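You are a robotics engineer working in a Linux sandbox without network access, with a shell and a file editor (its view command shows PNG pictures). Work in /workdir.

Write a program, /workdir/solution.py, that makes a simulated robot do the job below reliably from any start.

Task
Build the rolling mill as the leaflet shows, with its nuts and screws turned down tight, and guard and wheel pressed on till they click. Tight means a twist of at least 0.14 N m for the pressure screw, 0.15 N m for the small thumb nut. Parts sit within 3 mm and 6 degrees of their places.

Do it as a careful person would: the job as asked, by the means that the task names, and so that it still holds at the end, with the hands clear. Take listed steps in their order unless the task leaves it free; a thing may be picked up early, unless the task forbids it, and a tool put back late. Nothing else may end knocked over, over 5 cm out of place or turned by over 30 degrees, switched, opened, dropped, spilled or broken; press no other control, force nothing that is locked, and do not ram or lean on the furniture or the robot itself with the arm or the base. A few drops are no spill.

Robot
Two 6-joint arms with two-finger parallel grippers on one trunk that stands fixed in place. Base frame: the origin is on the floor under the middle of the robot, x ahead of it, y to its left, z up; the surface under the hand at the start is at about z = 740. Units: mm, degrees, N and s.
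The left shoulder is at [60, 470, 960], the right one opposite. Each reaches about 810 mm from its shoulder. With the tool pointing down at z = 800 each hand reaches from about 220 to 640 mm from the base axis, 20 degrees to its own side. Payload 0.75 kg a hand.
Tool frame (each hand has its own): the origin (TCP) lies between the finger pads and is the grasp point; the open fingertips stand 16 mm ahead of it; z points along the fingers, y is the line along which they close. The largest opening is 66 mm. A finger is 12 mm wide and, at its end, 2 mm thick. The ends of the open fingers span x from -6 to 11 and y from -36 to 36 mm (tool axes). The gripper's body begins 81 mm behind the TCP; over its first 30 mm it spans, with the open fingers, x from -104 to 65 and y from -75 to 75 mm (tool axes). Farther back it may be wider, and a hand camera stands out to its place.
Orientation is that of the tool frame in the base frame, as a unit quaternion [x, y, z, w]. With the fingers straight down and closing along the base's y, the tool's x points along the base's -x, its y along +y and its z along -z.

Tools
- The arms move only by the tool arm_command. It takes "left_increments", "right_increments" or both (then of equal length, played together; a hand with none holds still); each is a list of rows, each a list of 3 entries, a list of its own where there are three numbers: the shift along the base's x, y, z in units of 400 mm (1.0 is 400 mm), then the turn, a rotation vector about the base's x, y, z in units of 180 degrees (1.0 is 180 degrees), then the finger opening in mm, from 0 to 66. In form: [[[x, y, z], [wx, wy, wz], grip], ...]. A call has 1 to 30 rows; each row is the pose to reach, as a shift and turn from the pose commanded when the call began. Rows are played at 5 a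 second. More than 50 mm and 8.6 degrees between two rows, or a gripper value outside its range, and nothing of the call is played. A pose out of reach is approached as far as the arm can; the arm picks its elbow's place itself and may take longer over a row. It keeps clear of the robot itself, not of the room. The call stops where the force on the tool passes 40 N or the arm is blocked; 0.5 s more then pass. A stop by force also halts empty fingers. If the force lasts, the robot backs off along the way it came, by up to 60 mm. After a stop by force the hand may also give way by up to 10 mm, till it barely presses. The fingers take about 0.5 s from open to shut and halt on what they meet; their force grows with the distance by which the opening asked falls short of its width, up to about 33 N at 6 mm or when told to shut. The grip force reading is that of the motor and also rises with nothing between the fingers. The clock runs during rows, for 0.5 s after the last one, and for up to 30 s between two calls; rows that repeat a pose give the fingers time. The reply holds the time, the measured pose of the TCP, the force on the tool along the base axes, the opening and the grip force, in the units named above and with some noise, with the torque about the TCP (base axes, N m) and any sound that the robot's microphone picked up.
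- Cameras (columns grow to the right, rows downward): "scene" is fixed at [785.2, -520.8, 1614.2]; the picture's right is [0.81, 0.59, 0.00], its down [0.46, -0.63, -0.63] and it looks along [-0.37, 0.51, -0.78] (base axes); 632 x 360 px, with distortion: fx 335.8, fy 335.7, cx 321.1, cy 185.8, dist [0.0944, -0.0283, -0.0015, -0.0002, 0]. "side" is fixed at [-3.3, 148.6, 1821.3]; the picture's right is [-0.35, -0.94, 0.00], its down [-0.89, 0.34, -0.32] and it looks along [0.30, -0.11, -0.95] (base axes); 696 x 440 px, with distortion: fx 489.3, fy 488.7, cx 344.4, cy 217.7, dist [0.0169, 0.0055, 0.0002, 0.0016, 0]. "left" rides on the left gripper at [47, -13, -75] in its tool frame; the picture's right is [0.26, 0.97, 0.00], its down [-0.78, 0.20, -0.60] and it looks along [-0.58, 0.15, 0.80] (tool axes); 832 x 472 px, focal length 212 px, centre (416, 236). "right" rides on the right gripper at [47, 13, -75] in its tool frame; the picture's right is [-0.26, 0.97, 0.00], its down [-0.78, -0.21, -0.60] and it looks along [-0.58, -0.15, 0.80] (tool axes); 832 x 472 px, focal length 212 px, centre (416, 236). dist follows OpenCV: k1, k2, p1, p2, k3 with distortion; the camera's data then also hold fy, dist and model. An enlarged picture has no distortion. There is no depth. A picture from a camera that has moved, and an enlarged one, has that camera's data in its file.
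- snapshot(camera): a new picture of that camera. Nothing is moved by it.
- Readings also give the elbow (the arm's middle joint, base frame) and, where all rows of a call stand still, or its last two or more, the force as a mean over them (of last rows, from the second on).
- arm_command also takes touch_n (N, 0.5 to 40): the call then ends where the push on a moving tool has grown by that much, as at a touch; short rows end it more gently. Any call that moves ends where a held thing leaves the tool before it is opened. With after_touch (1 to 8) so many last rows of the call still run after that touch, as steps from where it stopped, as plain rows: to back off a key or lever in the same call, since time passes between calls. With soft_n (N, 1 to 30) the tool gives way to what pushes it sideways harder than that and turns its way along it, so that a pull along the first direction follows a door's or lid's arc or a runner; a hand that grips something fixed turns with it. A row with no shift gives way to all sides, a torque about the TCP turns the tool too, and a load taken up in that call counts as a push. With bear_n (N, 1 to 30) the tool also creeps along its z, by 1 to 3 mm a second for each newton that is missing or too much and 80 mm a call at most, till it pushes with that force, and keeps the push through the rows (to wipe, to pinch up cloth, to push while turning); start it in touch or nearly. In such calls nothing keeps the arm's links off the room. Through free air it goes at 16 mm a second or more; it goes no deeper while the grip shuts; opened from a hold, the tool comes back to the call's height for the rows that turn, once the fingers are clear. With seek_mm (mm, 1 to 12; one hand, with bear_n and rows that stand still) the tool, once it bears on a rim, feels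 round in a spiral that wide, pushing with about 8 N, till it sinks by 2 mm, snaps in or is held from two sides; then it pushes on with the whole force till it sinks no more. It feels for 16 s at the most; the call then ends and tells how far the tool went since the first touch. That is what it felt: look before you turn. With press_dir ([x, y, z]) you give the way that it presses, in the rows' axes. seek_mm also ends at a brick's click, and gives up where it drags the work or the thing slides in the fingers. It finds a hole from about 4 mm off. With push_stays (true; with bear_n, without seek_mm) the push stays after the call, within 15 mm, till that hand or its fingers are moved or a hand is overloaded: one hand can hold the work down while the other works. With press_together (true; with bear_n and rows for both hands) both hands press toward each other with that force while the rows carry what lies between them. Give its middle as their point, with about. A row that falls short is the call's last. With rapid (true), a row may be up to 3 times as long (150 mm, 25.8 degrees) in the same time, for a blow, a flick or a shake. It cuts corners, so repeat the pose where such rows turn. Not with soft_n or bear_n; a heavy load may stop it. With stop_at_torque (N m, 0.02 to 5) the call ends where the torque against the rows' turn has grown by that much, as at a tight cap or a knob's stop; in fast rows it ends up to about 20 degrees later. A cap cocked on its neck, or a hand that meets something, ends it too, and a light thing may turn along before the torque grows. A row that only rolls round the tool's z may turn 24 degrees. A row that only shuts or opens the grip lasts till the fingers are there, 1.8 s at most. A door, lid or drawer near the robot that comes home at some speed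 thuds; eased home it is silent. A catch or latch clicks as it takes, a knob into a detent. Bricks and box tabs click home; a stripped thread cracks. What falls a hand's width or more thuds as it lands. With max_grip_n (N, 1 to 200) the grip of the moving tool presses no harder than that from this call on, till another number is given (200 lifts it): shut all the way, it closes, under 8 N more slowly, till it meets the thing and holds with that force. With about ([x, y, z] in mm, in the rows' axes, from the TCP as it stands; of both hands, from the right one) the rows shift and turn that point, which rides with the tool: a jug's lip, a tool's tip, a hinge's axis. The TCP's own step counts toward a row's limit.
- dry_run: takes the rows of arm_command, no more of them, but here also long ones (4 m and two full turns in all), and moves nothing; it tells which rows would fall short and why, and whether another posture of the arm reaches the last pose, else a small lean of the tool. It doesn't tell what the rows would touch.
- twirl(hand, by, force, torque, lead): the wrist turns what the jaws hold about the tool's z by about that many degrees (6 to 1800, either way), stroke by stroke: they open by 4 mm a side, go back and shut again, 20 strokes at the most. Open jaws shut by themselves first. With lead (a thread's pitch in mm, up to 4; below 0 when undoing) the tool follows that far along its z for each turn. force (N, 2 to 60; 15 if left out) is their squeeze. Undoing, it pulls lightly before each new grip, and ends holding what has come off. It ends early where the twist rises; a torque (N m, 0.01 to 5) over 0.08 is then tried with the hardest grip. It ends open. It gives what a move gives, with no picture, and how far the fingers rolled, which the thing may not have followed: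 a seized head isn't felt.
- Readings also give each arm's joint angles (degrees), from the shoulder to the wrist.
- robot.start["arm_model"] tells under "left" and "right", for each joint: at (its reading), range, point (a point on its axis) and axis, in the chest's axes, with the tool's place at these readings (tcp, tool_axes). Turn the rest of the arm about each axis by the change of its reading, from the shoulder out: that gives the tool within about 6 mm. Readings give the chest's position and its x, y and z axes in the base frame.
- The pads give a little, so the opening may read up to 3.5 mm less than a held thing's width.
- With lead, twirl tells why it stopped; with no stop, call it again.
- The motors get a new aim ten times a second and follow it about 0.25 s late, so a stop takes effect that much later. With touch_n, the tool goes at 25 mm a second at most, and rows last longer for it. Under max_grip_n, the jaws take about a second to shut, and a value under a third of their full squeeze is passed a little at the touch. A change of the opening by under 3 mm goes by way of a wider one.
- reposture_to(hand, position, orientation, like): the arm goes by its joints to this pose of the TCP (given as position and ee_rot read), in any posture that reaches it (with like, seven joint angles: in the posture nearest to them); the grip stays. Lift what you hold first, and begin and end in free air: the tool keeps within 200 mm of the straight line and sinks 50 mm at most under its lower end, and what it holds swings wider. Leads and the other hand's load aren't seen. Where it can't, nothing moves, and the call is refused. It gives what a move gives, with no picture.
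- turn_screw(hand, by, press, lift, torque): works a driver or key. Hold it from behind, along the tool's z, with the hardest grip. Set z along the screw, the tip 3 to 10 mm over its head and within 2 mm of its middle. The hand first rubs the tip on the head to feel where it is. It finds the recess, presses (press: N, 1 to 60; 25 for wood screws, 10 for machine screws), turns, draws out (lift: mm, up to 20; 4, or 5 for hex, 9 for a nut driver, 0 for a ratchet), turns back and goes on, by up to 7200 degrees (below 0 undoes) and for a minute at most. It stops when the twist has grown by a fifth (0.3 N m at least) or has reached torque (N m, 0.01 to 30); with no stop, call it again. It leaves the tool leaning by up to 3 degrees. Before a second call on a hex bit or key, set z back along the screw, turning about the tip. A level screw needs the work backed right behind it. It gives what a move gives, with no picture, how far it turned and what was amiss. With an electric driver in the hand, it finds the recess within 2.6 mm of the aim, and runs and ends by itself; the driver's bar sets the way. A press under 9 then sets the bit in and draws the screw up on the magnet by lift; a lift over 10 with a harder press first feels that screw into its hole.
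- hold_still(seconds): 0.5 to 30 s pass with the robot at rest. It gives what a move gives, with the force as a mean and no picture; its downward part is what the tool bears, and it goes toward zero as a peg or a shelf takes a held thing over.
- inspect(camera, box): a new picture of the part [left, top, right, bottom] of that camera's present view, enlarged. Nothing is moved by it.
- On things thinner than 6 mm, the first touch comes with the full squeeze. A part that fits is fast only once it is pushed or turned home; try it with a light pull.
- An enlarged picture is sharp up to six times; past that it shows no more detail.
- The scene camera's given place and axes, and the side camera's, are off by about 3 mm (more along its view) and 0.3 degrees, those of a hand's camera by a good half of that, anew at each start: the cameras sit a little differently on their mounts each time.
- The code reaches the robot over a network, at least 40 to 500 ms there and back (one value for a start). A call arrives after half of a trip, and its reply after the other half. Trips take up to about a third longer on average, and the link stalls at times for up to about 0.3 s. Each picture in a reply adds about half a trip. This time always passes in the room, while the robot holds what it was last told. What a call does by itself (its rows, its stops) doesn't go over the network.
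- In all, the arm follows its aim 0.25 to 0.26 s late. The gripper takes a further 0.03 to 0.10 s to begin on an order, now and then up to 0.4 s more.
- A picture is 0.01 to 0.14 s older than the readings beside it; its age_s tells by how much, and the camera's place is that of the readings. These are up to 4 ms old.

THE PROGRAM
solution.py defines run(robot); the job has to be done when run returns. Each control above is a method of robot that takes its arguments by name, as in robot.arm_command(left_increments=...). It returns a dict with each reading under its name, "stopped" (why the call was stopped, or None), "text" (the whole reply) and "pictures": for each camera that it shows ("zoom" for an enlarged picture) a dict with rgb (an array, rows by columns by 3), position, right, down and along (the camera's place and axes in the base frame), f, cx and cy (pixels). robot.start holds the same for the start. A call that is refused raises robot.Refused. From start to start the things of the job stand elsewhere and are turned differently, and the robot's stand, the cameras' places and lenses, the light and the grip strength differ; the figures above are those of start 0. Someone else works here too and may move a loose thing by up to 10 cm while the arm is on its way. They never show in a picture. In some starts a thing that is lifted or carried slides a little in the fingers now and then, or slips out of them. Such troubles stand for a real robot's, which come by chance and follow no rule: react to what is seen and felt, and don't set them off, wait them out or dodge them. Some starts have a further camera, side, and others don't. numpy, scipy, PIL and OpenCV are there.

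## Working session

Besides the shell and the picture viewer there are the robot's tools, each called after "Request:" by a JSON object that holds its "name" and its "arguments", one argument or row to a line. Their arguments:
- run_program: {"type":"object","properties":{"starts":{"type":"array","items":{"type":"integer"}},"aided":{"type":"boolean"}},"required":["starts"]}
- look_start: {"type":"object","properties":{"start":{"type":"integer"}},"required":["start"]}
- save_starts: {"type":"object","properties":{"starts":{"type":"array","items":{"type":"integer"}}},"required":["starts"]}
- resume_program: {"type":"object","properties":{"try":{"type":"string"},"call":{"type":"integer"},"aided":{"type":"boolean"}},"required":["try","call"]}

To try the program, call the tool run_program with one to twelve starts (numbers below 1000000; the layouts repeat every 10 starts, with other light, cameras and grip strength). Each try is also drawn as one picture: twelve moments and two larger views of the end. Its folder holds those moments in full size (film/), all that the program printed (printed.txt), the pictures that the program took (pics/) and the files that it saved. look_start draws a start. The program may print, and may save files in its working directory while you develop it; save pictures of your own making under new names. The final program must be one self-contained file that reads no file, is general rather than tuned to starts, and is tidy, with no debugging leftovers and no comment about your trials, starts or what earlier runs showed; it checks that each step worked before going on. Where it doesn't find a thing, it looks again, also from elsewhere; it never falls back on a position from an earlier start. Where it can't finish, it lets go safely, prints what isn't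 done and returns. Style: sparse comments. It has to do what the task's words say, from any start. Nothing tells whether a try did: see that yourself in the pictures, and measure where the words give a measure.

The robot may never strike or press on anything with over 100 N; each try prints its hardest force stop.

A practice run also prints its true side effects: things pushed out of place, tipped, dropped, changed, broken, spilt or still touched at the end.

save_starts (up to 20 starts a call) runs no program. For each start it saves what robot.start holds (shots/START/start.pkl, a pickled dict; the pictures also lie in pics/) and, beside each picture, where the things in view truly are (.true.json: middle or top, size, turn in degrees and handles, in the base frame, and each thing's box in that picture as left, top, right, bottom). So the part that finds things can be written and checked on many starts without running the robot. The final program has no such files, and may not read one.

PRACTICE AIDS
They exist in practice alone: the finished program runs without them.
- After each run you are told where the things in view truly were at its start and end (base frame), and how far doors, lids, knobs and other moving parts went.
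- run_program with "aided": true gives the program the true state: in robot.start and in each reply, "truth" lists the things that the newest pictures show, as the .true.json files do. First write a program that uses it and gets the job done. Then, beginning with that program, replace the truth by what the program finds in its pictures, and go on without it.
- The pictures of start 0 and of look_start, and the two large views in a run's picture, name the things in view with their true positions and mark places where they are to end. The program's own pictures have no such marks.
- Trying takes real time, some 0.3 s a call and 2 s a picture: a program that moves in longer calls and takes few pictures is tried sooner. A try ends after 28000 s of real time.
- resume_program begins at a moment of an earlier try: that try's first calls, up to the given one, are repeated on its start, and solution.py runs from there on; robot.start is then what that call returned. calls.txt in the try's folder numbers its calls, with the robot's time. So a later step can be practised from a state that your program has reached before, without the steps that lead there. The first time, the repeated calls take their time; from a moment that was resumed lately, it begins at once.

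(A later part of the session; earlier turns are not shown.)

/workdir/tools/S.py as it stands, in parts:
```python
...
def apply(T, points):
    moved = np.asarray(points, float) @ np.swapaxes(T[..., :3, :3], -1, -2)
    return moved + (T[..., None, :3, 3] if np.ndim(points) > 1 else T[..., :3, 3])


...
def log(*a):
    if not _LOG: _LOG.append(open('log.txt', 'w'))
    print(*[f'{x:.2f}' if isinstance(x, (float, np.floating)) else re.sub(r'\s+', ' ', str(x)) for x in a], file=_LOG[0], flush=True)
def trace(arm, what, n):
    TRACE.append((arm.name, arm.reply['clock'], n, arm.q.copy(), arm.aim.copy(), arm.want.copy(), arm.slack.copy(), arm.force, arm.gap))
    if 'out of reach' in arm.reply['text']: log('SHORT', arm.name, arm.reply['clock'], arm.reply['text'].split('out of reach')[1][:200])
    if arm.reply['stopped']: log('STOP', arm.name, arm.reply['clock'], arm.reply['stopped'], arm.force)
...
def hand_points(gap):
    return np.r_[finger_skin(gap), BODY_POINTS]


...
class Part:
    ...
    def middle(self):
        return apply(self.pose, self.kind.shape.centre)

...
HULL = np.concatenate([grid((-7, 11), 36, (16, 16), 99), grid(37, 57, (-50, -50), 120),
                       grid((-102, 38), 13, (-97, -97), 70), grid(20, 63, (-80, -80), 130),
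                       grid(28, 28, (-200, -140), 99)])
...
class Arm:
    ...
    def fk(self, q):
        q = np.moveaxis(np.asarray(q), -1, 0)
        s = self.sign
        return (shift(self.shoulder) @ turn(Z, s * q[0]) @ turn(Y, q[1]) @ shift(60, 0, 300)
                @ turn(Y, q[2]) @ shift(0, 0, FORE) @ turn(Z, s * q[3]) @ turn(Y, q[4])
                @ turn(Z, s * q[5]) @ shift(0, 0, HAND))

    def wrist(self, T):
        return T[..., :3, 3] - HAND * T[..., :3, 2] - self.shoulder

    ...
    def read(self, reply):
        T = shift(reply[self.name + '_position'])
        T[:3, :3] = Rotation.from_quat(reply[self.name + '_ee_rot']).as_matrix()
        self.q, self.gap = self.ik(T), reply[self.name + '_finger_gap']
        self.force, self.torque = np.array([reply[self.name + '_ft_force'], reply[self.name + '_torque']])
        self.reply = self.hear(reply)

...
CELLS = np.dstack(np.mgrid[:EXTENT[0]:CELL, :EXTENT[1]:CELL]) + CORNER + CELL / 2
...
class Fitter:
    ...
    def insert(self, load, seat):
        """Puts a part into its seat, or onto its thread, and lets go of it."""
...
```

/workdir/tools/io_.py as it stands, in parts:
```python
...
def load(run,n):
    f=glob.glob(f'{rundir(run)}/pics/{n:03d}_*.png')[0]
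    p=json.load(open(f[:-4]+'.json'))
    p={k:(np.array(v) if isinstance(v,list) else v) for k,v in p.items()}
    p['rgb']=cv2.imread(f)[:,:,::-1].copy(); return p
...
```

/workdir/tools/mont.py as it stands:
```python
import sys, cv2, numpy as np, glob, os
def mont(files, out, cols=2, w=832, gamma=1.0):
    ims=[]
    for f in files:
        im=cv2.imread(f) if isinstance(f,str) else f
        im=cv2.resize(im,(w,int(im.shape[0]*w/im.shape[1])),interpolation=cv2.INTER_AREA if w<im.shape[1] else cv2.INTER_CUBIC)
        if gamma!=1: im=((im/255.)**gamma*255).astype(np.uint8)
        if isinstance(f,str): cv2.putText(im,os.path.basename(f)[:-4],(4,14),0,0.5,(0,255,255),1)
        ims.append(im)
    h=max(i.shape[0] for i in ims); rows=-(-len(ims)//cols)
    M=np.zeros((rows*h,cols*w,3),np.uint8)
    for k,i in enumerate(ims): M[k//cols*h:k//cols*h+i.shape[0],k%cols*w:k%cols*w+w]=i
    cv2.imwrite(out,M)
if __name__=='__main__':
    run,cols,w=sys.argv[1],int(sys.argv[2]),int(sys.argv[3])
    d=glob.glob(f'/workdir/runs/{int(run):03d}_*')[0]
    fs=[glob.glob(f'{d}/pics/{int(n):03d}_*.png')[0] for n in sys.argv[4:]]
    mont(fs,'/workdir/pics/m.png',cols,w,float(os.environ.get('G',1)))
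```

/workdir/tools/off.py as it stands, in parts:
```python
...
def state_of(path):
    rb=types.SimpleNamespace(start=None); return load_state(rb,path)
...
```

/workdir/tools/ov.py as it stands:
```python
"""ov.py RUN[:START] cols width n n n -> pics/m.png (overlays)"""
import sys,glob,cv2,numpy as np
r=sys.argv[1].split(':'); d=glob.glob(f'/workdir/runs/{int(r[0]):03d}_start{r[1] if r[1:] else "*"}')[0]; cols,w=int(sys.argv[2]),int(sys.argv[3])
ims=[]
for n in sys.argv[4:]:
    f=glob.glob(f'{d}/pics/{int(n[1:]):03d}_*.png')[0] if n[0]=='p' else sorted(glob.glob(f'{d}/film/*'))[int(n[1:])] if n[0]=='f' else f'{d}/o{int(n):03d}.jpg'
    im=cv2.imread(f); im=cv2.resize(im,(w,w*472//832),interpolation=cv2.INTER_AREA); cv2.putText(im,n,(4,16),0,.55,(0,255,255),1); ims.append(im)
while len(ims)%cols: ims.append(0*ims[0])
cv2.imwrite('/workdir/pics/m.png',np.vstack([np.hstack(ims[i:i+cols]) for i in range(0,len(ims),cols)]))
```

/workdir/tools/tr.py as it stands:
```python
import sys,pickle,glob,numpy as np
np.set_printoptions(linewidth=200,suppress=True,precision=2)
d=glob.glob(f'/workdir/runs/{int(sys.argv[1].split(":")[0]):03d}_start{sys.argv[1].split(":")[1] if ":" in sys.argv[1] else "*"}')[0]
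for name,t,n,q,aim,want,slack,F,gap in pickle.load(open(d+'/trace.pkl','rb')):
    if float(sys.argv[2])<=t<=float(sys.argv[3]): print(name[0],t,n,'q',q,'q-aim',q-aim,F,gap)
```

View /workdir/runs/043_start62/film.png

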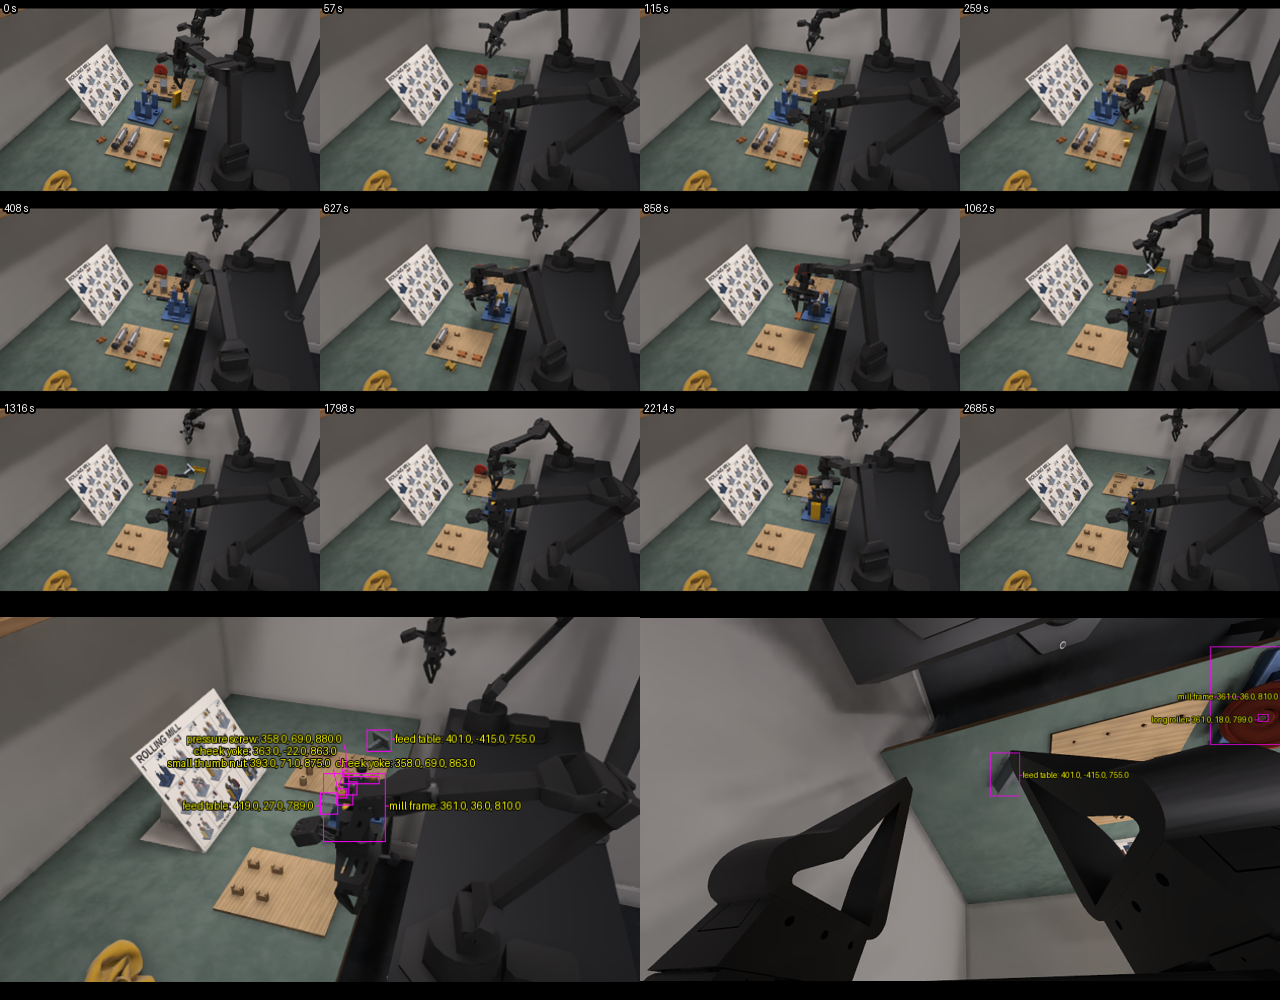

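```bash
cd /workdir && python3 - <<'EOF'
from PIL import Image
import glob
fs=sorted(glob.glob('runs/043_start62/film/*.png'))
ims=[Image.open(f).convert('RGB') for f in fs]
print(ims[0].size)
W,H=ims[0].size
box=(int(W*0.42),int(H*0.2),int(W*0.72),int(H*0.55))
out=Image.new('RGB',(1280,3*280))
for k,i in enumerate([0,2,3,4,5,6,7,8,9]):
    out.paste(ims[i].crop(box).resize((426,280),Image.LANCZOS),((k%3)*426,(k//3)*280))
out.save('pics/m.png')
EOF
python3 tools/tr.py 43:62 1220 1266 | cut -c1-200; grep -n "guard\|feed" runs/043_start62/log.txt | sed -n 1,12p | cut -c1-400
```

```text
(640, 400)
r 1222.2 21 q [ -9.78 -31.27 132.08   2.63  79.11 -12.34] q-aim [ 0.13  0.96  0.   -0.25 -0.24  0.1 ] [10.  -0.4  1.6] 65.9
l 1227.0 20 q [ 46.    17.86  94.84  15.71  48.31 -16.03] q-aim [-0.14  0.03  0.92 -0.29  0.12 -0.1 ] [-9.3  9.9  0.6] 65.7
l 1231.4 14 q [ 26.78  44.22  76.05  48.59  72.27 -26.93] q-aim [ 0.04 -0.05  0.57 -0.31 -0.27 -0.12] [ 2.4 -0.3  4.2] 65.7
l 1242.8 17 q [ -8.82 -31.43 132.58  -1.96  78.52 -10.85] q-aim [-0.37  0.83 -0.09  0.16 -0.04 -0.54] [10.4  3.9  2.8] 65.7
r 1247.1 17 q [-20.76   9.3  110.72  27.71  89.62  68.82] q-aim [ 0.24  0.13  0.65 -0.45 -0.2  -0.35] [-9.3  4.4 -1.4] 65.9
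r 1250.4 17 q [-28.29  37.    96.29  44.94  96.57 124.78] q-aim [ 0.92 -8.42  3.07 -1.34  3.39 -0.35] [ 3.9 -1.8 -3. ] 65.9
r 1252.8 8 q [-28.17  30.39  95.16  45.3  100.56 128.37] q-aim [ 0.12  1.    0.07 -0.28 -0.18 -0.22] [-0.9  0.7 -6.3] 65.9
r 1257.4 10 q [-28.03  34.6   95.23  45.28  99.25 127.59] q-aim [  1.18 -10.82   2.02  -1.25   6.07   2.46] [ 2.2 -0.4 -4.9] 65.9
r 1259.8 8 q [-27.98  28.15  93.23  46.19 103.74 131.65] q-aim [ 0.05  0.77 -0.23  0.06  0.19  0.04] [-0.4  0.7 -7.2] 65.9
r 1264.5 11 q [-27.67  34.91  93.51  45.82 100.15 129.5 ] q-aim [  1.53 -10.52   0.29  -0.7    6.97   4.36] [ 2.8 -1.8 -5.6] 65.9
21: rec False [('yoke', 0.83), ('yoke', 0.81), ('yoke', 0.35), ('short ', 0.18), ('feed t', 0.17)] [0.88 0.9 0. 1. ]
30: rec False [('guard', 0.93), ('guard', 0.93), ('guard', 0.56), ('double', 0.21), ('double', 0.16)] [0.93 0.99 0. 1. ]
31: righted guard 81.02 0.00
32: spot brass [389.78 16.65 750. ] ('guard', np.float64(0.9284665443543462), array([383.67, -32.34, 789.21]))
45: rec False [('feed t', 0.74), ('feed t', 0.74), ('feed t', 0.29), ('yoke', 0.24), ('yoke', 0.15)] [0.85 0.99 0. 0.74]
46: spot grey [ 334.07 -403.87 750. ] ('feed table', np.float64(0.7362369759401916), array([ 329.02, -388.41, 771.22]))
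47: rec True [('feed t', 0.3), ('feed t', 0.3), ('feed t', 0.29), ('feed t', 0.28), ('pressu', 0.24)] [0.75 0.88 0.05 0.38]
54: rec False [('feed t', 0.83), ('feed t', 0.83), ('feed t', 0.27), ('yoke', 0.28), ('yoke', 0.2)] [0.87 0.91 0. 0.95]
55: spot grey [ 515.29 -126.65 750. ] ('feed table', np.float64(0.83450700460789), array([ 498. , -152.21, 780.58]))
56: rec False [('yoke', 0.11), ('yoke', 0.11), ('yoke', 0.11), ('feed t', 0.09), ('pressu', 0.09)] [0.25 1. 0.57 0.98]
68: rec True [('feed t', 0.38), ('feed t', 0.36), ('feed t', 0.35), ('yoke', 0.33), ('yoke', 0.33)] [0.61 0.86 0.23 0.73]
70: rec False [('yoke', 0.15), ('yoke', 0.14), ('yoke', 0.12), ('feed t', 0.12), ('feed t', 0.11)] [0.3 1. 0.5 0.9]
```

View /workdir/pics/m.png

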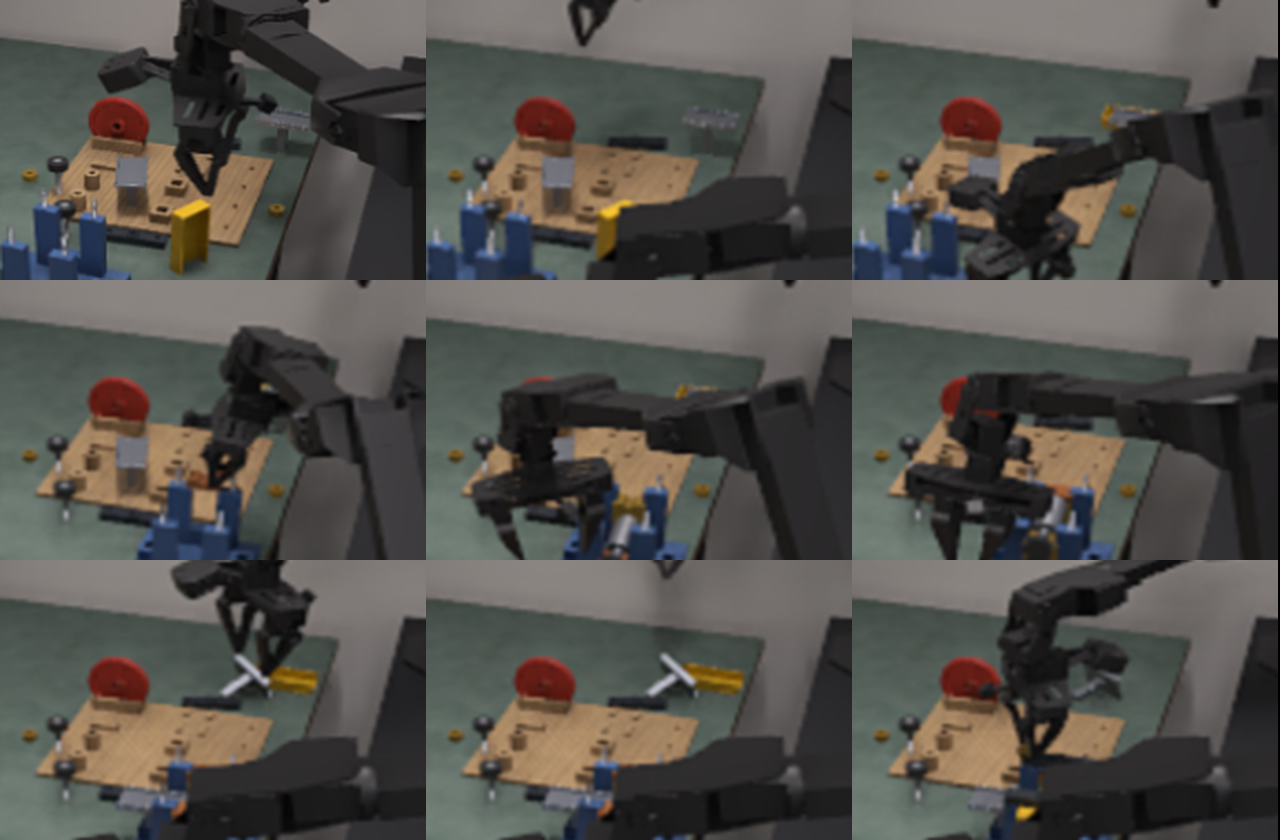

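```bash
cd /workdir && python3 - <<'EOF'
import sys; sys.path.insert(0,'tools')
from off import *
import pickle
f=state_of('/workdir/runs/043_start62/hauled.pkl'); sc=f.scene; arm=sc.arms[1]
print([(p.kind.name,p.middle.round()) for p in sc.parts if p.middle[1]<-300])
for name,t,n,q,aim,want,slack,F,gap in pickle.load(open('runs/043_start62/trace.pkl','rb')):
    if 880<t<935 and name=='right' or 1245<t<1266 and name=='right':
        T=arm.fk(q+arm.errors[:6]); W=arm.fk(want+arm.errors[:6]); P=apply(T,hand_points(66)); H=apply(T,HULL)
        print(t,n,q.round(),'tcp',T[:3,3].round(),'z',T[:3,2].round(2),'x',T[:3,0].round(2),'low',P[P[:,2].argmin()].round(),'hull minx',H[H[:,0].argmin()].round(),'want',W[:3,3].round(),F)
EOF
grep -n "" runs/043_start62/calls.txt | awk -F'[ :]+' '{print}' | sed -n '500,520p' | cut -c1-200; python3 tools/ov.py 43:62 2 640 82 | tail -n 1
```

```text
[('feed table', array([ 327., -386.,  778.])), ('guard', array([ 342., -475.,  748.])), ('wheel', array([ 567., -308.,  794.])), ('yoke', array([ 434., -367.,  754.])), ('nut', array([ 589., -388.,  753.]))]
500:500 872.0 s arm_command
501:501 873.3 s arm_command
502:502 874.5 s arm_command
503:503 876.6 s arm_command
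504:504 880.6 s arm_command
505:505 881.0 s inspect
506:506 882.6 s arm_command
507:507 883.9 s arm_command
508:508 886.1 s arm_command
509:509 887.5 s arm_command
510:510 892.4 s arm_command
511:511 892.7 s snapshot
512:512 893.2 s inspect
513:513 894.0 s inspect
514:514 900.6 s arm_command
515:515 903.6 s arm_command
516:516 907.0 s arm_command
517:517 907.4 s inspect
518:518 910.3 s arm_command
519:519 913.0 s arm_command
520:520 913.4 s snapshotTraceback (most recent call last):
  File "<stdin>", line 6, in <module>
FileNotFoundError: [Errno 2] No such file or directory: 'runs/043_start62/trace.pkl'
```

View /workdir/pics/m.png

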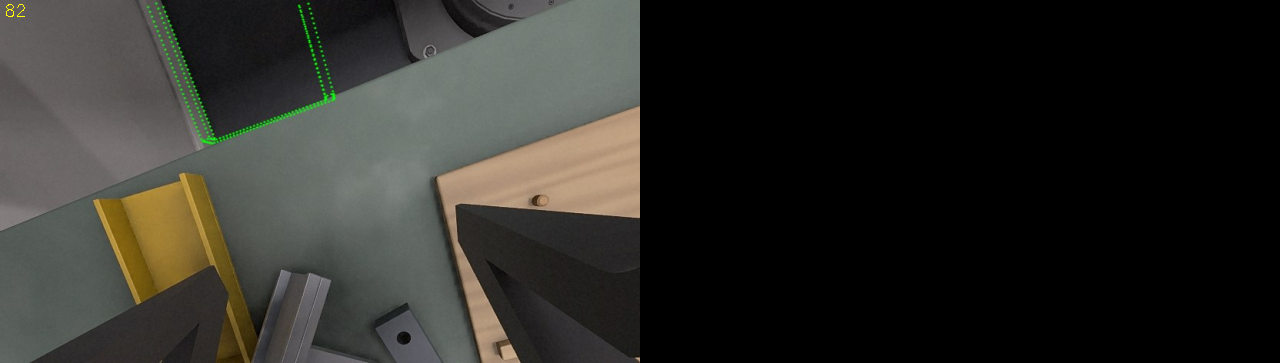

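```bash
cd /workdir && cat > /tmp/t.py <<'EOF'
import sys; sys.path.insert(0,'/workdir/tools')
from off import *
import pickle
f=state_of('/workdir/runs/043_start62/hauled.pkl'); sc=f.scene; arm=sc.arms[1]
for name,t,n,q,aim,want,slack,F,gap in pickle.load(open('/workdir/runs/043_start62/trace.pkl','rb')):
    if 300<t<915 and name=='right' or 1245<t<1266 and name=='right':
        T=arm.fk(q+arm.errors[:6]); W=arm.fk(want+arm.errors[:6]); P=apply(T,hand_points(66)); H=apply(T,HULL)
        print(t,n,q.round(),'tcp',T[:3,3].round(),'z',T[:3,2].round(2),'x',T[:3,0].round(2),'low',P[P[:,2].argmin()].round(),'minx',H[H[:,0].argmin()].round(),F)
print(arm.errors)
EOF
python3 /tmp/t.py | cut -c1-220 | tail -n 22
```

```text
320.3 2 [ 39.  54.  65.  67.  40. -94.] tcp [491.  31. 823.] z [ 0.06  0.79 -0.61] x [-0.05 -0.61 -0.79] low [527.  34. 805.] minx [422. -40. 856.] [-13.2 -11.    3.9]
321.5 2 [ 39.  55.  62.  66.  40. -92.] tcp [492.  39. 819.] z [ 0.06  0.79 -0.61] x [-0.05 -0.61 -0.79] low [528.  42. 801.] minx [423. -31. 852.] [-14.1 -11.9   4.7]
322.7 1 [ 39.  55.  62.  65.  40. -91.] tcp [491.  39. 819.] z [ 0.06  0.79 -0.61] x [-0.05 -0.61 -0.79] low [527.  42. 801.] minx [423. -31. 852.] [-6.5 -9.9  7. ]
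326.6 15 [  41.   47.   80.   77.   37. -106.] tcp [443.  19. 820.] z [ 0.04  0.79 -0.61] x [-0.03 -0.61 -0.79] low [407.  27. 802.] minx [376. -53. 853.] [ 22.3  22.3 -12.1]
330.5 15 [  42.   40.   95.   87.   36. -120.] tcp [391.  -3. 820.] z [-0.    0.79 -0.61] x [ 0.   -0.61 -0.79] low [427.   3. 803.] minx [328. -55. 885.] [ 19.2  19.6 -13.2]
334.1 14 [  44.   34.  106.   95.   37. -131.] tcp [343. -25. 821.] z [-0.04  0.79 -0.61] x [ 0.03 -0.6  -0.8 ] low [307. -21. 803.] minx [282. -79. 885.] [ 17.4  17.3 -13.4]
335.5 3 [  44.   33.  109.   97.   37. -133.] tcp [333. -28. 821.] z [-0.04  0.79 -0.61] x [ 0.03 -0.6  -0.8 ] low [297. -24. 804.] minx [273. -83. 886.] [ 17.6  16.2 -12.8]
338.0 2 [  44.   33.  109.   98.   36. -133.] tcp [333. -28. 821.] z [-0.04  0.79 -0.61] x [ 0.03 -0.61 -0.8 ] low [297. -24. 803.] minx [272. -83. 885.] [ 0.   2.1 -6.4]
342.9 1 [  44.   33.  109.   98.   36. -133.] tcp [333. -28. 821.] z [-0.04  0.79 -0.61] x [ 0.03 -0.61 -0.8 ] low [297. -24. 803.] minx [272. -82. 886.] [-0.9 -1.5 -2.9]
345.1 7 [  40.   26.  115.   92.   39. -131.] tcp [335. -63. 851.] z [-0.04  0.8  -0.61] x [ 0.04 -0.6  -0.8 ] low [299. -59. 833.] minx [ 274. -118.  915.] [ 7.2  7.7 -8.7]
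352.5 1 [  40.   26.  115.   92.   39. -130.] tcp [334. -64. 851.] z [-0.04  0.79 -0.61] x [ 0.04 -0.61 -0.79] low [298. -60. 833.] minx [ 274. -119.  915.] [ 1.1  2.3 -6.4]
365.9 20 [-10. -31. 132.   3.  79. -12.] tcp [ 250. -500.  991.] z [ 0.01 -0.   -1.  ] x [-1.   -0.   -0.01] low [ 239. -464.  975.] minx [ 211. -487. 1087.] [ 8.8 -0.6  3. ]
907.0 13 [ 12.  15. 115.   9.  69.  10.] tcp [ 349. -387.  850.] z [-0.33  0.02 -0.94] x [-0.94  0.07  0.34] low [ 350. -351.  834.] minx [ 327. -442.  910.] [-7.3 -1.5  1.4]
910.3 8 [ 12.  10. 113.   8.  76.  11.] tcp [ 348. -386.  892.] z [-0.33  0.02 -0.94] x [-0.94  0.07  0.33] low [ 348. -351.  876.] minx [ 326. -442.  952.] [ 0.   0.1 -8.3]
913.0 9 [  2.   4. 112.  11.  73.   6.] tcp [ 380. -427.  931.] z [-0.15  0.13 -0.98] x [-0.97  0.16  0.17] low [ 375. -460.  911.] minx [ 342. -483.  980.] [ 1.9  0.9 -4.6]
1247.1 17 [-21.   9. 111.  28.  90.  69.] tcp [ 351. -486.  937.] z [-0.27  0.55 -0.79] x [0.23 0.83 0.5 ] low [ 379. -482.  911.] minx [ 303. -541.  978.] [-9.3  4.4 -1.4]
1250.4 17 [-28.  37.  96.  45.  97. 125.] tcp [ 414. -504.  864.] z [-0.21  0.86 -0.46] x [ 0.98  0.2  -0.07] low [ 422. -505.  825.] minx [ 335. -602.  928.] [ 3.9 -1.8 -3. ]
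1252.8 8 [-28.  30.  95.  45. 101. 128.] tcp [ 418. -505.  916.] z [-0.2   0.85 -0.49] x [ 0.98  0.2  -0.04] low [ 428. -507.  876.] minx [ 337. -602.  978.] [-0.9  0.7 -6.3]
1257.4 10 [-28.  35.  95.  45.  99. 128.] tcp [ 417. -503.  888.] z [-0.22  0.86 -0.46] x [ 0.98  0.2  -0.08] low [ 425. -505.  848.] minx [ 338. -602.  952.] [ 2.2 -0.4 -4.9]
1259.8 8 [-28.  28.  93.  46. 104. 132.] tcp [ 421. -505.  942.] z [-0.2   0.85 -0.48] x [ 0.98  0.2  -0.05] low [ 430. -507.  903.] minx [ 340. -602. 1005.] [-0.4  0.7 -7.2]
1264.5 11 [-28.  35.  94.  46. 100. 129.] tcp [ 424. -503.  892.] z [-0.22  0.86 -0.46] x [ 0.98  0.19 -0.09] low [ 431. -505.  853.] minx [ 345. -601.  958.] [ 2.8 -1.8 -5.6]
[ 0.82  0.18  0.01 -2.76 -0.36  3.3   0.16  0.    0.    1.17  1.71 -0.62]
```

```bash
cd /workdir && cat > /tmp/t.py <<'EOF'
import sys; sys.path.insert(0,'/workdir/tools')
from off import *
import glob
for d in sorted(glob.glob('/workdir/runs/04[0-3]_start*/hauled.pkl')):
    try: sc=state_of(d).scene
    except Exception as e: print(d,e); continue
    P=CELLS[sc.inland>0]; near=P[(P[:,0]>300)&(P[:,0]<500)]
    print(d.split('/')[-2],P.min(0),P.max(0),near[:,1].min(),near[:,1].max())
EOF
python3 /tmp/t.py; G='creep\|righted\|home\|spot\|rec ' W=170 tools/P 43 67 638 860
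```

```text
040_start41 [ 266. -682.] [950. 798.] -682.0 798.0
040_start49 [ 330. -630.] [950. 798.] -630.0 798.0
040_start50 [ 282. -674.] [950. 798.] -674.0 798.0
040_start53 [ 322. -726.] [950. 762.] -726.0 762.0
041_start54 [ 278. -778.] [950. 714.] -778.0 710.0
041_start55 [ 230. -730.] [950. 758.] -730.0 758.0
041_start56 [ 278. -774.] [950. 710.] -774.0 710.0
041_start57 [ 234. -626.] [950. 798.] -626.0 798.0
042_start51 [ 270. -682.] [950. 798.] -682.0 798.0
042_start58 [ 274. -674.] [950. 798.] -674.0 798.0
042_start59 [ 330. -630.] [950. 798.] -630.0 798.0
042_start60 [ 282. -674.] [950. 798.] -674.0 798.0
043_start62 [ 266. -678.] [950. 798.] -678.0 798.0
043_start63 [ 330. -726.] [950. 758.] -726.0 758.0
043_start67 [ 234. -630.] [950. 798.] -630.0 798.0
043_start69 [ 330. -630.] [950. 798.] -630.0 798.0
DONE 10 guard 832.60
route yoke 2.62 right seat 775.40
 examine yoke 0.83 [0.86 0.94 0. 1.] [-0.32 0.88 -0.22 1.9 -0.56 -3.57]
 [o097]pick right yoke [448.33 -364.83 750.81] cost 0.12 0.85 1.66 tilt 40.16 open 32.00 20 askew 0 lead 43.94
 gap 19.50 [7.6 -2.6 6.6]
 settle [-0.08 0.52 -0.08 -2.15 -1.57 -4.79] [-0.19 0.52 -0.12 -2.25 -1.57 -5.11] 869.50
 held yoke 0.86 0.80 [0.57 -3.63 0.78 -1.97 -1.09 1.61] 19.50 [-1.86 -1.25 23.13]
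 [o098] frame 0.80 0.22 [1.76 0.06 -0.76 -3.49 -3.05 2.21]
 [o099] [o100] engage yoke (0, 0) depth 9 early 0.00
 within yoke in 2.42 short 24.58 < 20.40 aside 1.79 [0.88 0.81 24.62] [-6.2 -18.2 4.5] False
 within yoke in 2.52 short 24.48 < 20.40 aside 1.49 [1.05 0.33 24.5] [2. 4. 7.6] False
 held yoke 0.85 0.80 [0.15 -0.93 0.37 -0.14 -0.01 0.09] 19.50 [-2.1 -1.32 23.12]
 [o101] frame 0.80 0.15 [0.27 -0.16 0.39 0.36 0.38 -0.74]
 [o102] [o103] engage yoke (0, 0) depth 9 early 0.00
 within yoke in -0.55 short 27.55 < 20.40 aside 0.79 [0.38 -0.78 27.55] [-5.4 -9.7 7.8] False
 within yoke in -0.54 short 27.54 < 20.40 aside 1.89 [1.78 -0.46 27.54] [-2.1 -2.2 8.6] False
 held yoke 0.84 0.80 [0.05 -1.14 0.22 -0.14 0.01 0.11] 19.50 [-2.36 -1.33 23.11]
 [o104] frame 0.87 0.12 [0.26 -0.1 0.27 0.23 0.86 -0.86]
 [o105] [o106] engage yoke (1.2, 0) depth 9 early 0.00
 within yoke in -0.57 short 27.57 < 20.40 aside 2.56 [1.98 1.44 27.58] [3.1 9.8 9.3] False
 within yoke in -0.52 short 27.52 < 20.40 aside 2.28 [2.22 0.15 27.52] [-1.9 -2.6 7.] False
 held yoke 0.84 0.81 [0.09 -0.98 0.07 0.08 -0.03 -0.14] 19.50 [-2.38 -1.37 22.85]
 [o107] frame 0.80 0.19 [0.61 0.07 1.74 1.69 -1.97 1.77]
 [o108] [o109] engage yoke (-1.2, 0) depth 9 early 0.00
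 within yoke in 1.87 short 25.13 < 20.40 aside 0.81 [-0.04 0.54 25.14] [1.2 4.4 7.] False
 within yoke in 2.11 short 24.89 < 20.40 aside 0.18 [0.02 -0.08 24.89] [-2. -4. 6.5] False
 held yoke 0.84 0.81 [-0.05 -0.6 -0.03 -0.08 0. 0.07] 19.50 [-2.53 -1.36 22.86]
 [o110] frame 0.77 0.20 [1.56 -0.1 1.84 0.63 -4.29 2.49]
 [o111] [o112] engage yoke (0, 1) depth 9 early 0.00
 within yoke in 2.67 short 24.33 < 20.40 aside 1.09 [0.89 -0.09 24.34] [-2.7 -3.9 5.] False
 within yoke in 2.74 short 24.26 < 20.40 aside 1.77 [1.7 -1. 24.24] [-1.3 -2.4 5.8] False
 held yoke 0.84 0.80 [-0.01 -0.98 0.05 -0.02 0.01 -0.06] 19.50 [-2.64 -1.36 22.69]
 [o113] frame 0.86 0.12 [0.33 -0.07 0.03 -0.09 1.24 -1.67]
 [o114] [o115] engage yoke (0, -1) depth 9 early 0.00
 within yoke in -1.34 short 28.34 < 20.40 aside 3.14 [1.21 2.72 28.36] [0.6 5.7 9.2] False
 within yoke in -1.42 short 28.42 < 20.40 aside 2.62 [1.62 1.87 28.43] [0.2 3.9 9.5] False
 held yoke 0.81 0.79 [0.03 -1.17 -0.05 -0.09 0. 0.04] 19.50 [-2.85 -1.35 22.59]
 [o116] frame 0.81 0.18 [0.6 -0.15 1.45 1.15 -1.54 0.94]
 [o117] [o118] engage yoke (2.2, 0) depth 9 early 0.00
 within yoke in 0.87 short 26.13 < 20.40 aside 4.38 [3.85 1.68 26.16] [-0.5 2.5 5.8] False
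 within yoke in 1.16 short 25.84 < 20.40 aside 5.07 [4.99 -0.62 25.84] [4.2 13.8 8.7] False
 held yoke 0.83 0.80 [-0. -1.09 0.01 -0.17 -0. 0.17] 19.50 [-3.13 -1.36 22.63]
 [o119]TROUBLE the yoke does not go in
 held yoke 0.79 0.79 [0.33 -0.18 -0.17 0.01 0.1 -0.09] 19.50 [-3.14 -1.27 22.53]
 [o120]set down yoke [0.26 0.33 -0.26 0.31 0.52 1.15] [-4.1 -6.5 5.9]
 examine yoke 0.34 [0.8 0.32 0.25 1.] [-0.26 -0.19 0.85 0.25 -1.36 -0.6]
 [o121]route yoke 2.84 right seat 991.30
 examine yoke 0.69 [0.87 0.68 0.03 1.] [-0.17 -0.13 0.29 -0.92 -0.35 0.28]
 [o122]pick right yoke [305.58 28.89 786.89] cost 0.34 0.68 1.81 tilt 39.85 open 32.00 20 askew 0 lead 76.41
 gap 19.50 [-8.8 -12.3 4.]
 held yoke 0.85 0.65 [0.04 -0.08 -0.03 -1.24 -0.94 -0.53] 19.50 [8.12 -1. 18.24]
 [o123] frame 0.78 0.19 [-0.07 -0.02 0.15 -0.08 -0.13 -0.19]
 [o124] [o125] engage yoke (0, 0) depth 9 early 0.00
 within yoke in 9.37 short 17.63 < 20.40 aside 0.49 [0.1 0.5 17.63] [0.7 2.3 3.2] False
 held yoke 0.85 0.65 [0. 0.02 0.05 0.03 -0.02 -0.07] 19.50 [8.15 -1.01 18.17]
 [o126] within yoke in 9.36 short 17.64 < 20.40 aside 0.46 [0.03 0.48 17.64] [0.7 2.3 3.2] False
 within yoke in 25.79 short 1.21 < 3.00 aside 1.06 [0.77 0.74 1.21] [-0.5 1.6 4.] False
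 within yoke in 25.79 short 1.21 < 4.50 aside 1.06 [0.77 0.74 1.21] [-0.5 1.6 4.] False
 frame 0.85 0.06 [0.17 -0.12 0.08 -0.1 0.05 -0.65]
 [o127] [o128] [o129]gauge yoke [0.8 0.8 0.5 0.48 0.5 0.47 0.48] 0.88 [-0.4 -1.15 -0.21 -0.5 0.09 1.08] ray 51.74
DONE 11 yoke 1040.40
route yoke 20.76 right [346.37 -85.58 794.6] 1040.40
 examine yoke 0.72 [0.84 0.91 0. 0.76] [-0.03 0.14 -0.83 -1.04 -31.03 3.79]
 [o130] examine nut 0.82 [0.84 0.95 0. 1.] [-0.68 -0.32 -5.41 -0.91 0.15 4.05]
 [o131]lost yoke [438.49 -163.45 759.45]
TROUBLE the yoke is not where it was
route yoke 19.41 right [318. -110.75 794.6] 1069.80
lost yoke [439.27 -164.64 756.65]
TROUBLE the yoke is not where it was
route yoke 19.77 right [349.58 -82.37 794.6] 1085.30
 examine yoke 0.83 [0.87 0.91 0. 1.] [0.43 6.51 -0.03 -1.67 1.16 1.58]
 [o132] examine nut 0.80 [0.84 0.9 0. 1.] [-0.54 -0.37 -0.54 -0.22 0.75 -1.79]
 [o133] examine yoke 0.82 [0.87 0.9 0. 1.] [-1.13 -2.24 0. 1.47 0.55 0.78]
 [o134] examine nut 0.84 [0.86 0.96 0. 1.] [3.48 1.46 0.06 0.4 1.15 1.61]
```

```bash
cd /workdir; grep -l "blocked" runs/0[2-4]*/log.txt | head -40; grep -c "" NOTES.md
```

```text
runs/023_start25/log.txt
runs/026_start25/log.txt
runs/036_start31/log.txt
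runs/036_start39/log.txt
runs/042_start59/log.txt
runs/043_start62/log.txt
48
```

```bash
cd /workdir && python3 - <<'EOF'
from PIL import Image
out=Image.new('RGB',(1280,800))
for k,d in enumerate(['043_start62','043_start67','041_start54','043_start63']):
    out.paste(Image.open(f'runs/{d}/film/00_0s.png').convert('RGB'),((k%2)*640,(k//2)*400))
out.save('pics/m.png')
EOF
```

```text
(no output)
```

View /workdir/pics/m.png

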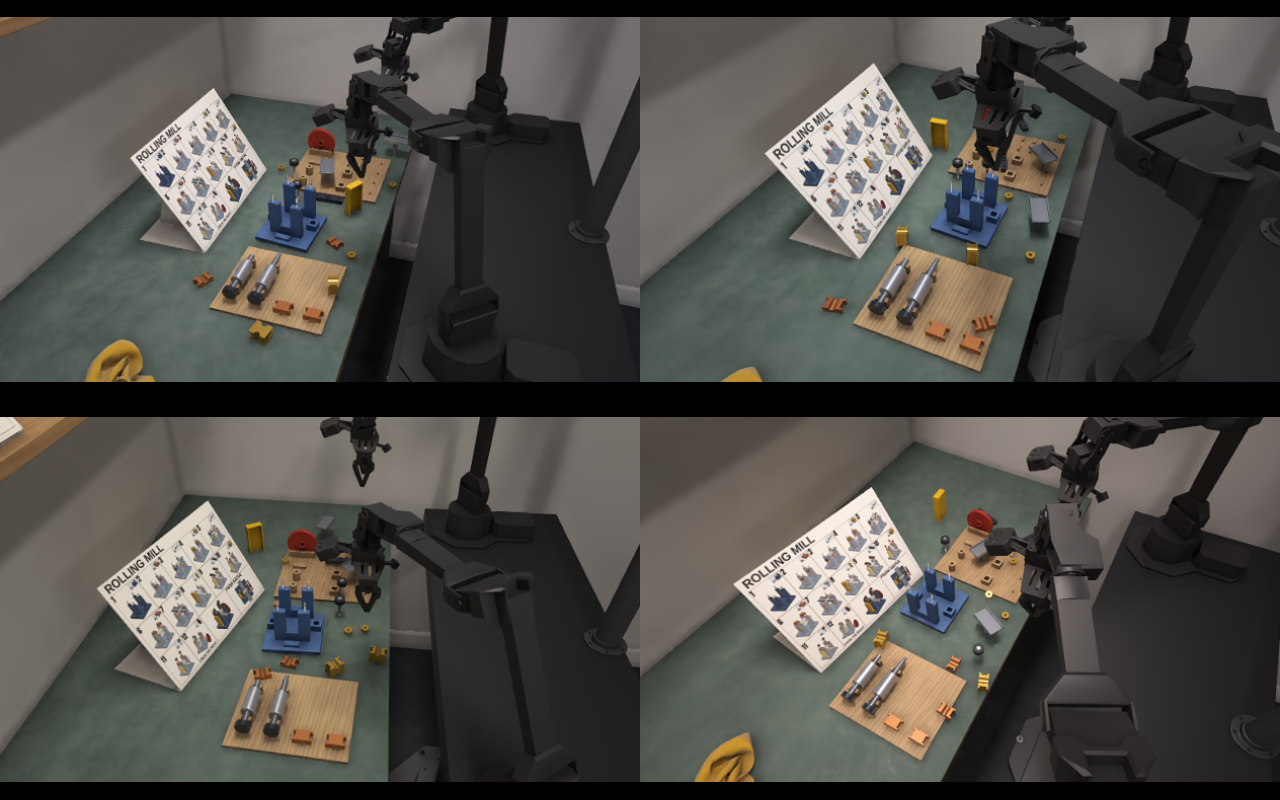

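```bash
cd /workdir && cat > /tmp/t.py <<'EOF'
import sys; sys.path.insert(0,'/workdir/tools')
from off import *
import pickle,re,glob
f=state_of('/workdir/runs/043_start62/hauled.pkl'); sc=f.scene
for d in ('036_start31','036_start39','042_start59'):
    ts=[float(x) for x in re.findall(r'STOP \w+ ([\d.]+) .*blocked',open(f'/workdir/runs/{d}/log.txt').read())]
    for name,t,n,q,aim,want,slack,F,gap in pickle.load(open(f'/workdir/runs/{d}/trace.pkl','rb')):
        if any(abs(t-x)<0.05 for x in ts):
            arm=sc.arms[name=='right']; T=arm.fk(q); print(d,name,t,T[:3,3].round(),'wrist',(arm.wrist(T)+arm.shoulder).round(),F)
print('extremes')
for d in sorted(glob.glob('/workdir/runs/04[1-3]_start*/trace.pkl')):
    ys=[apply(sc.arms[name=='right'].fk(q),HULL)[:,1] for name,t,n,q,*_ in pickle.load(open(d,'rb'))]
    print(d.split('/')[-2],np.min(ys).round(),np.max(ys).round())
EOF
python3 /tmp/t.py; grep -n "SIDEWAYS" src/*.py
```

```text
036_start31 right 1518.0 [ 505. -524.  852.] wrist [ 512. -676.  983.] [-9.1  4.5 -4.2]
036_start31 right 1580.1 [ 509. -506.  836.] wrist [ 521. -677.  937.] [ 0.8  0.8 -2.7]
036_start31 right 1628.9 [ 509. -506.  837.] wrist [ 522. -677.  939.] [-8.4  5.5 -1.2]
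036_start31 right 1676.8 [ 509. -505.  833.] wrist [ 521. -677.  935.] [-0.3  1.2 -1.1]
036_start31 right 1724.7 [ 508. -506.  837.] wrist [ 521. -677.  939.] [-4.4  4.2 -0.5]
036_start39 right 1518.0 [ 509. -472.  822.] wrist [ 501. -626.  949.] [ 8.7 -2.1 -1. ]
036_start39 right 1577.8 [ 501. -490.  982.] wrist [ 446. -625. 1119.] [-0.8  1.7 -4.2]
036_start39 right 1582.9 [ 502. -488.  991.] wrist [ 447. -625. 1126.] [-7.4  4.3 -5.2]
036_start39 right 1587.6 [ 502. -488. 1000.] wrist [ 447. -625. 1135.] [-7.   4.1 -5.5]
036_start39 right 1592.0 [ 502. -488.  997.] wrist [ 446. -625. 1131.] [-6.1  2.  -5.1]
042_start59 right 1439.5 [399. -40. 780.] wrist [411. -29. 979.] [-5.4 -8.3 -1. ]
extremes
041_start54 -591.0 564.0
041_start55 -565.0 616.0
041_start56 -624.0 562.0
041_start57 -569.0 570.0
042_start51 -597.0 611.0
042_start58 -605.0 569.0
042_start59 -616.0 569.0
042_start60 -600.0 634.0
043_start62 -699.0 603.0
043_start63 -564.0 566.0
043_start67 -567.0 569.0
043_start69 -624.0 645.0
src/30_arm.py:10:# and within SIDEWAYS of the middle.
src/30_arm.py:11:PLATFORM, SIDEWAYS = (205, 843), 670
src/30_arm.py:108:        inward = SIDEWAYS - abs(hull[..., 1]).max(1, initial=0)
```

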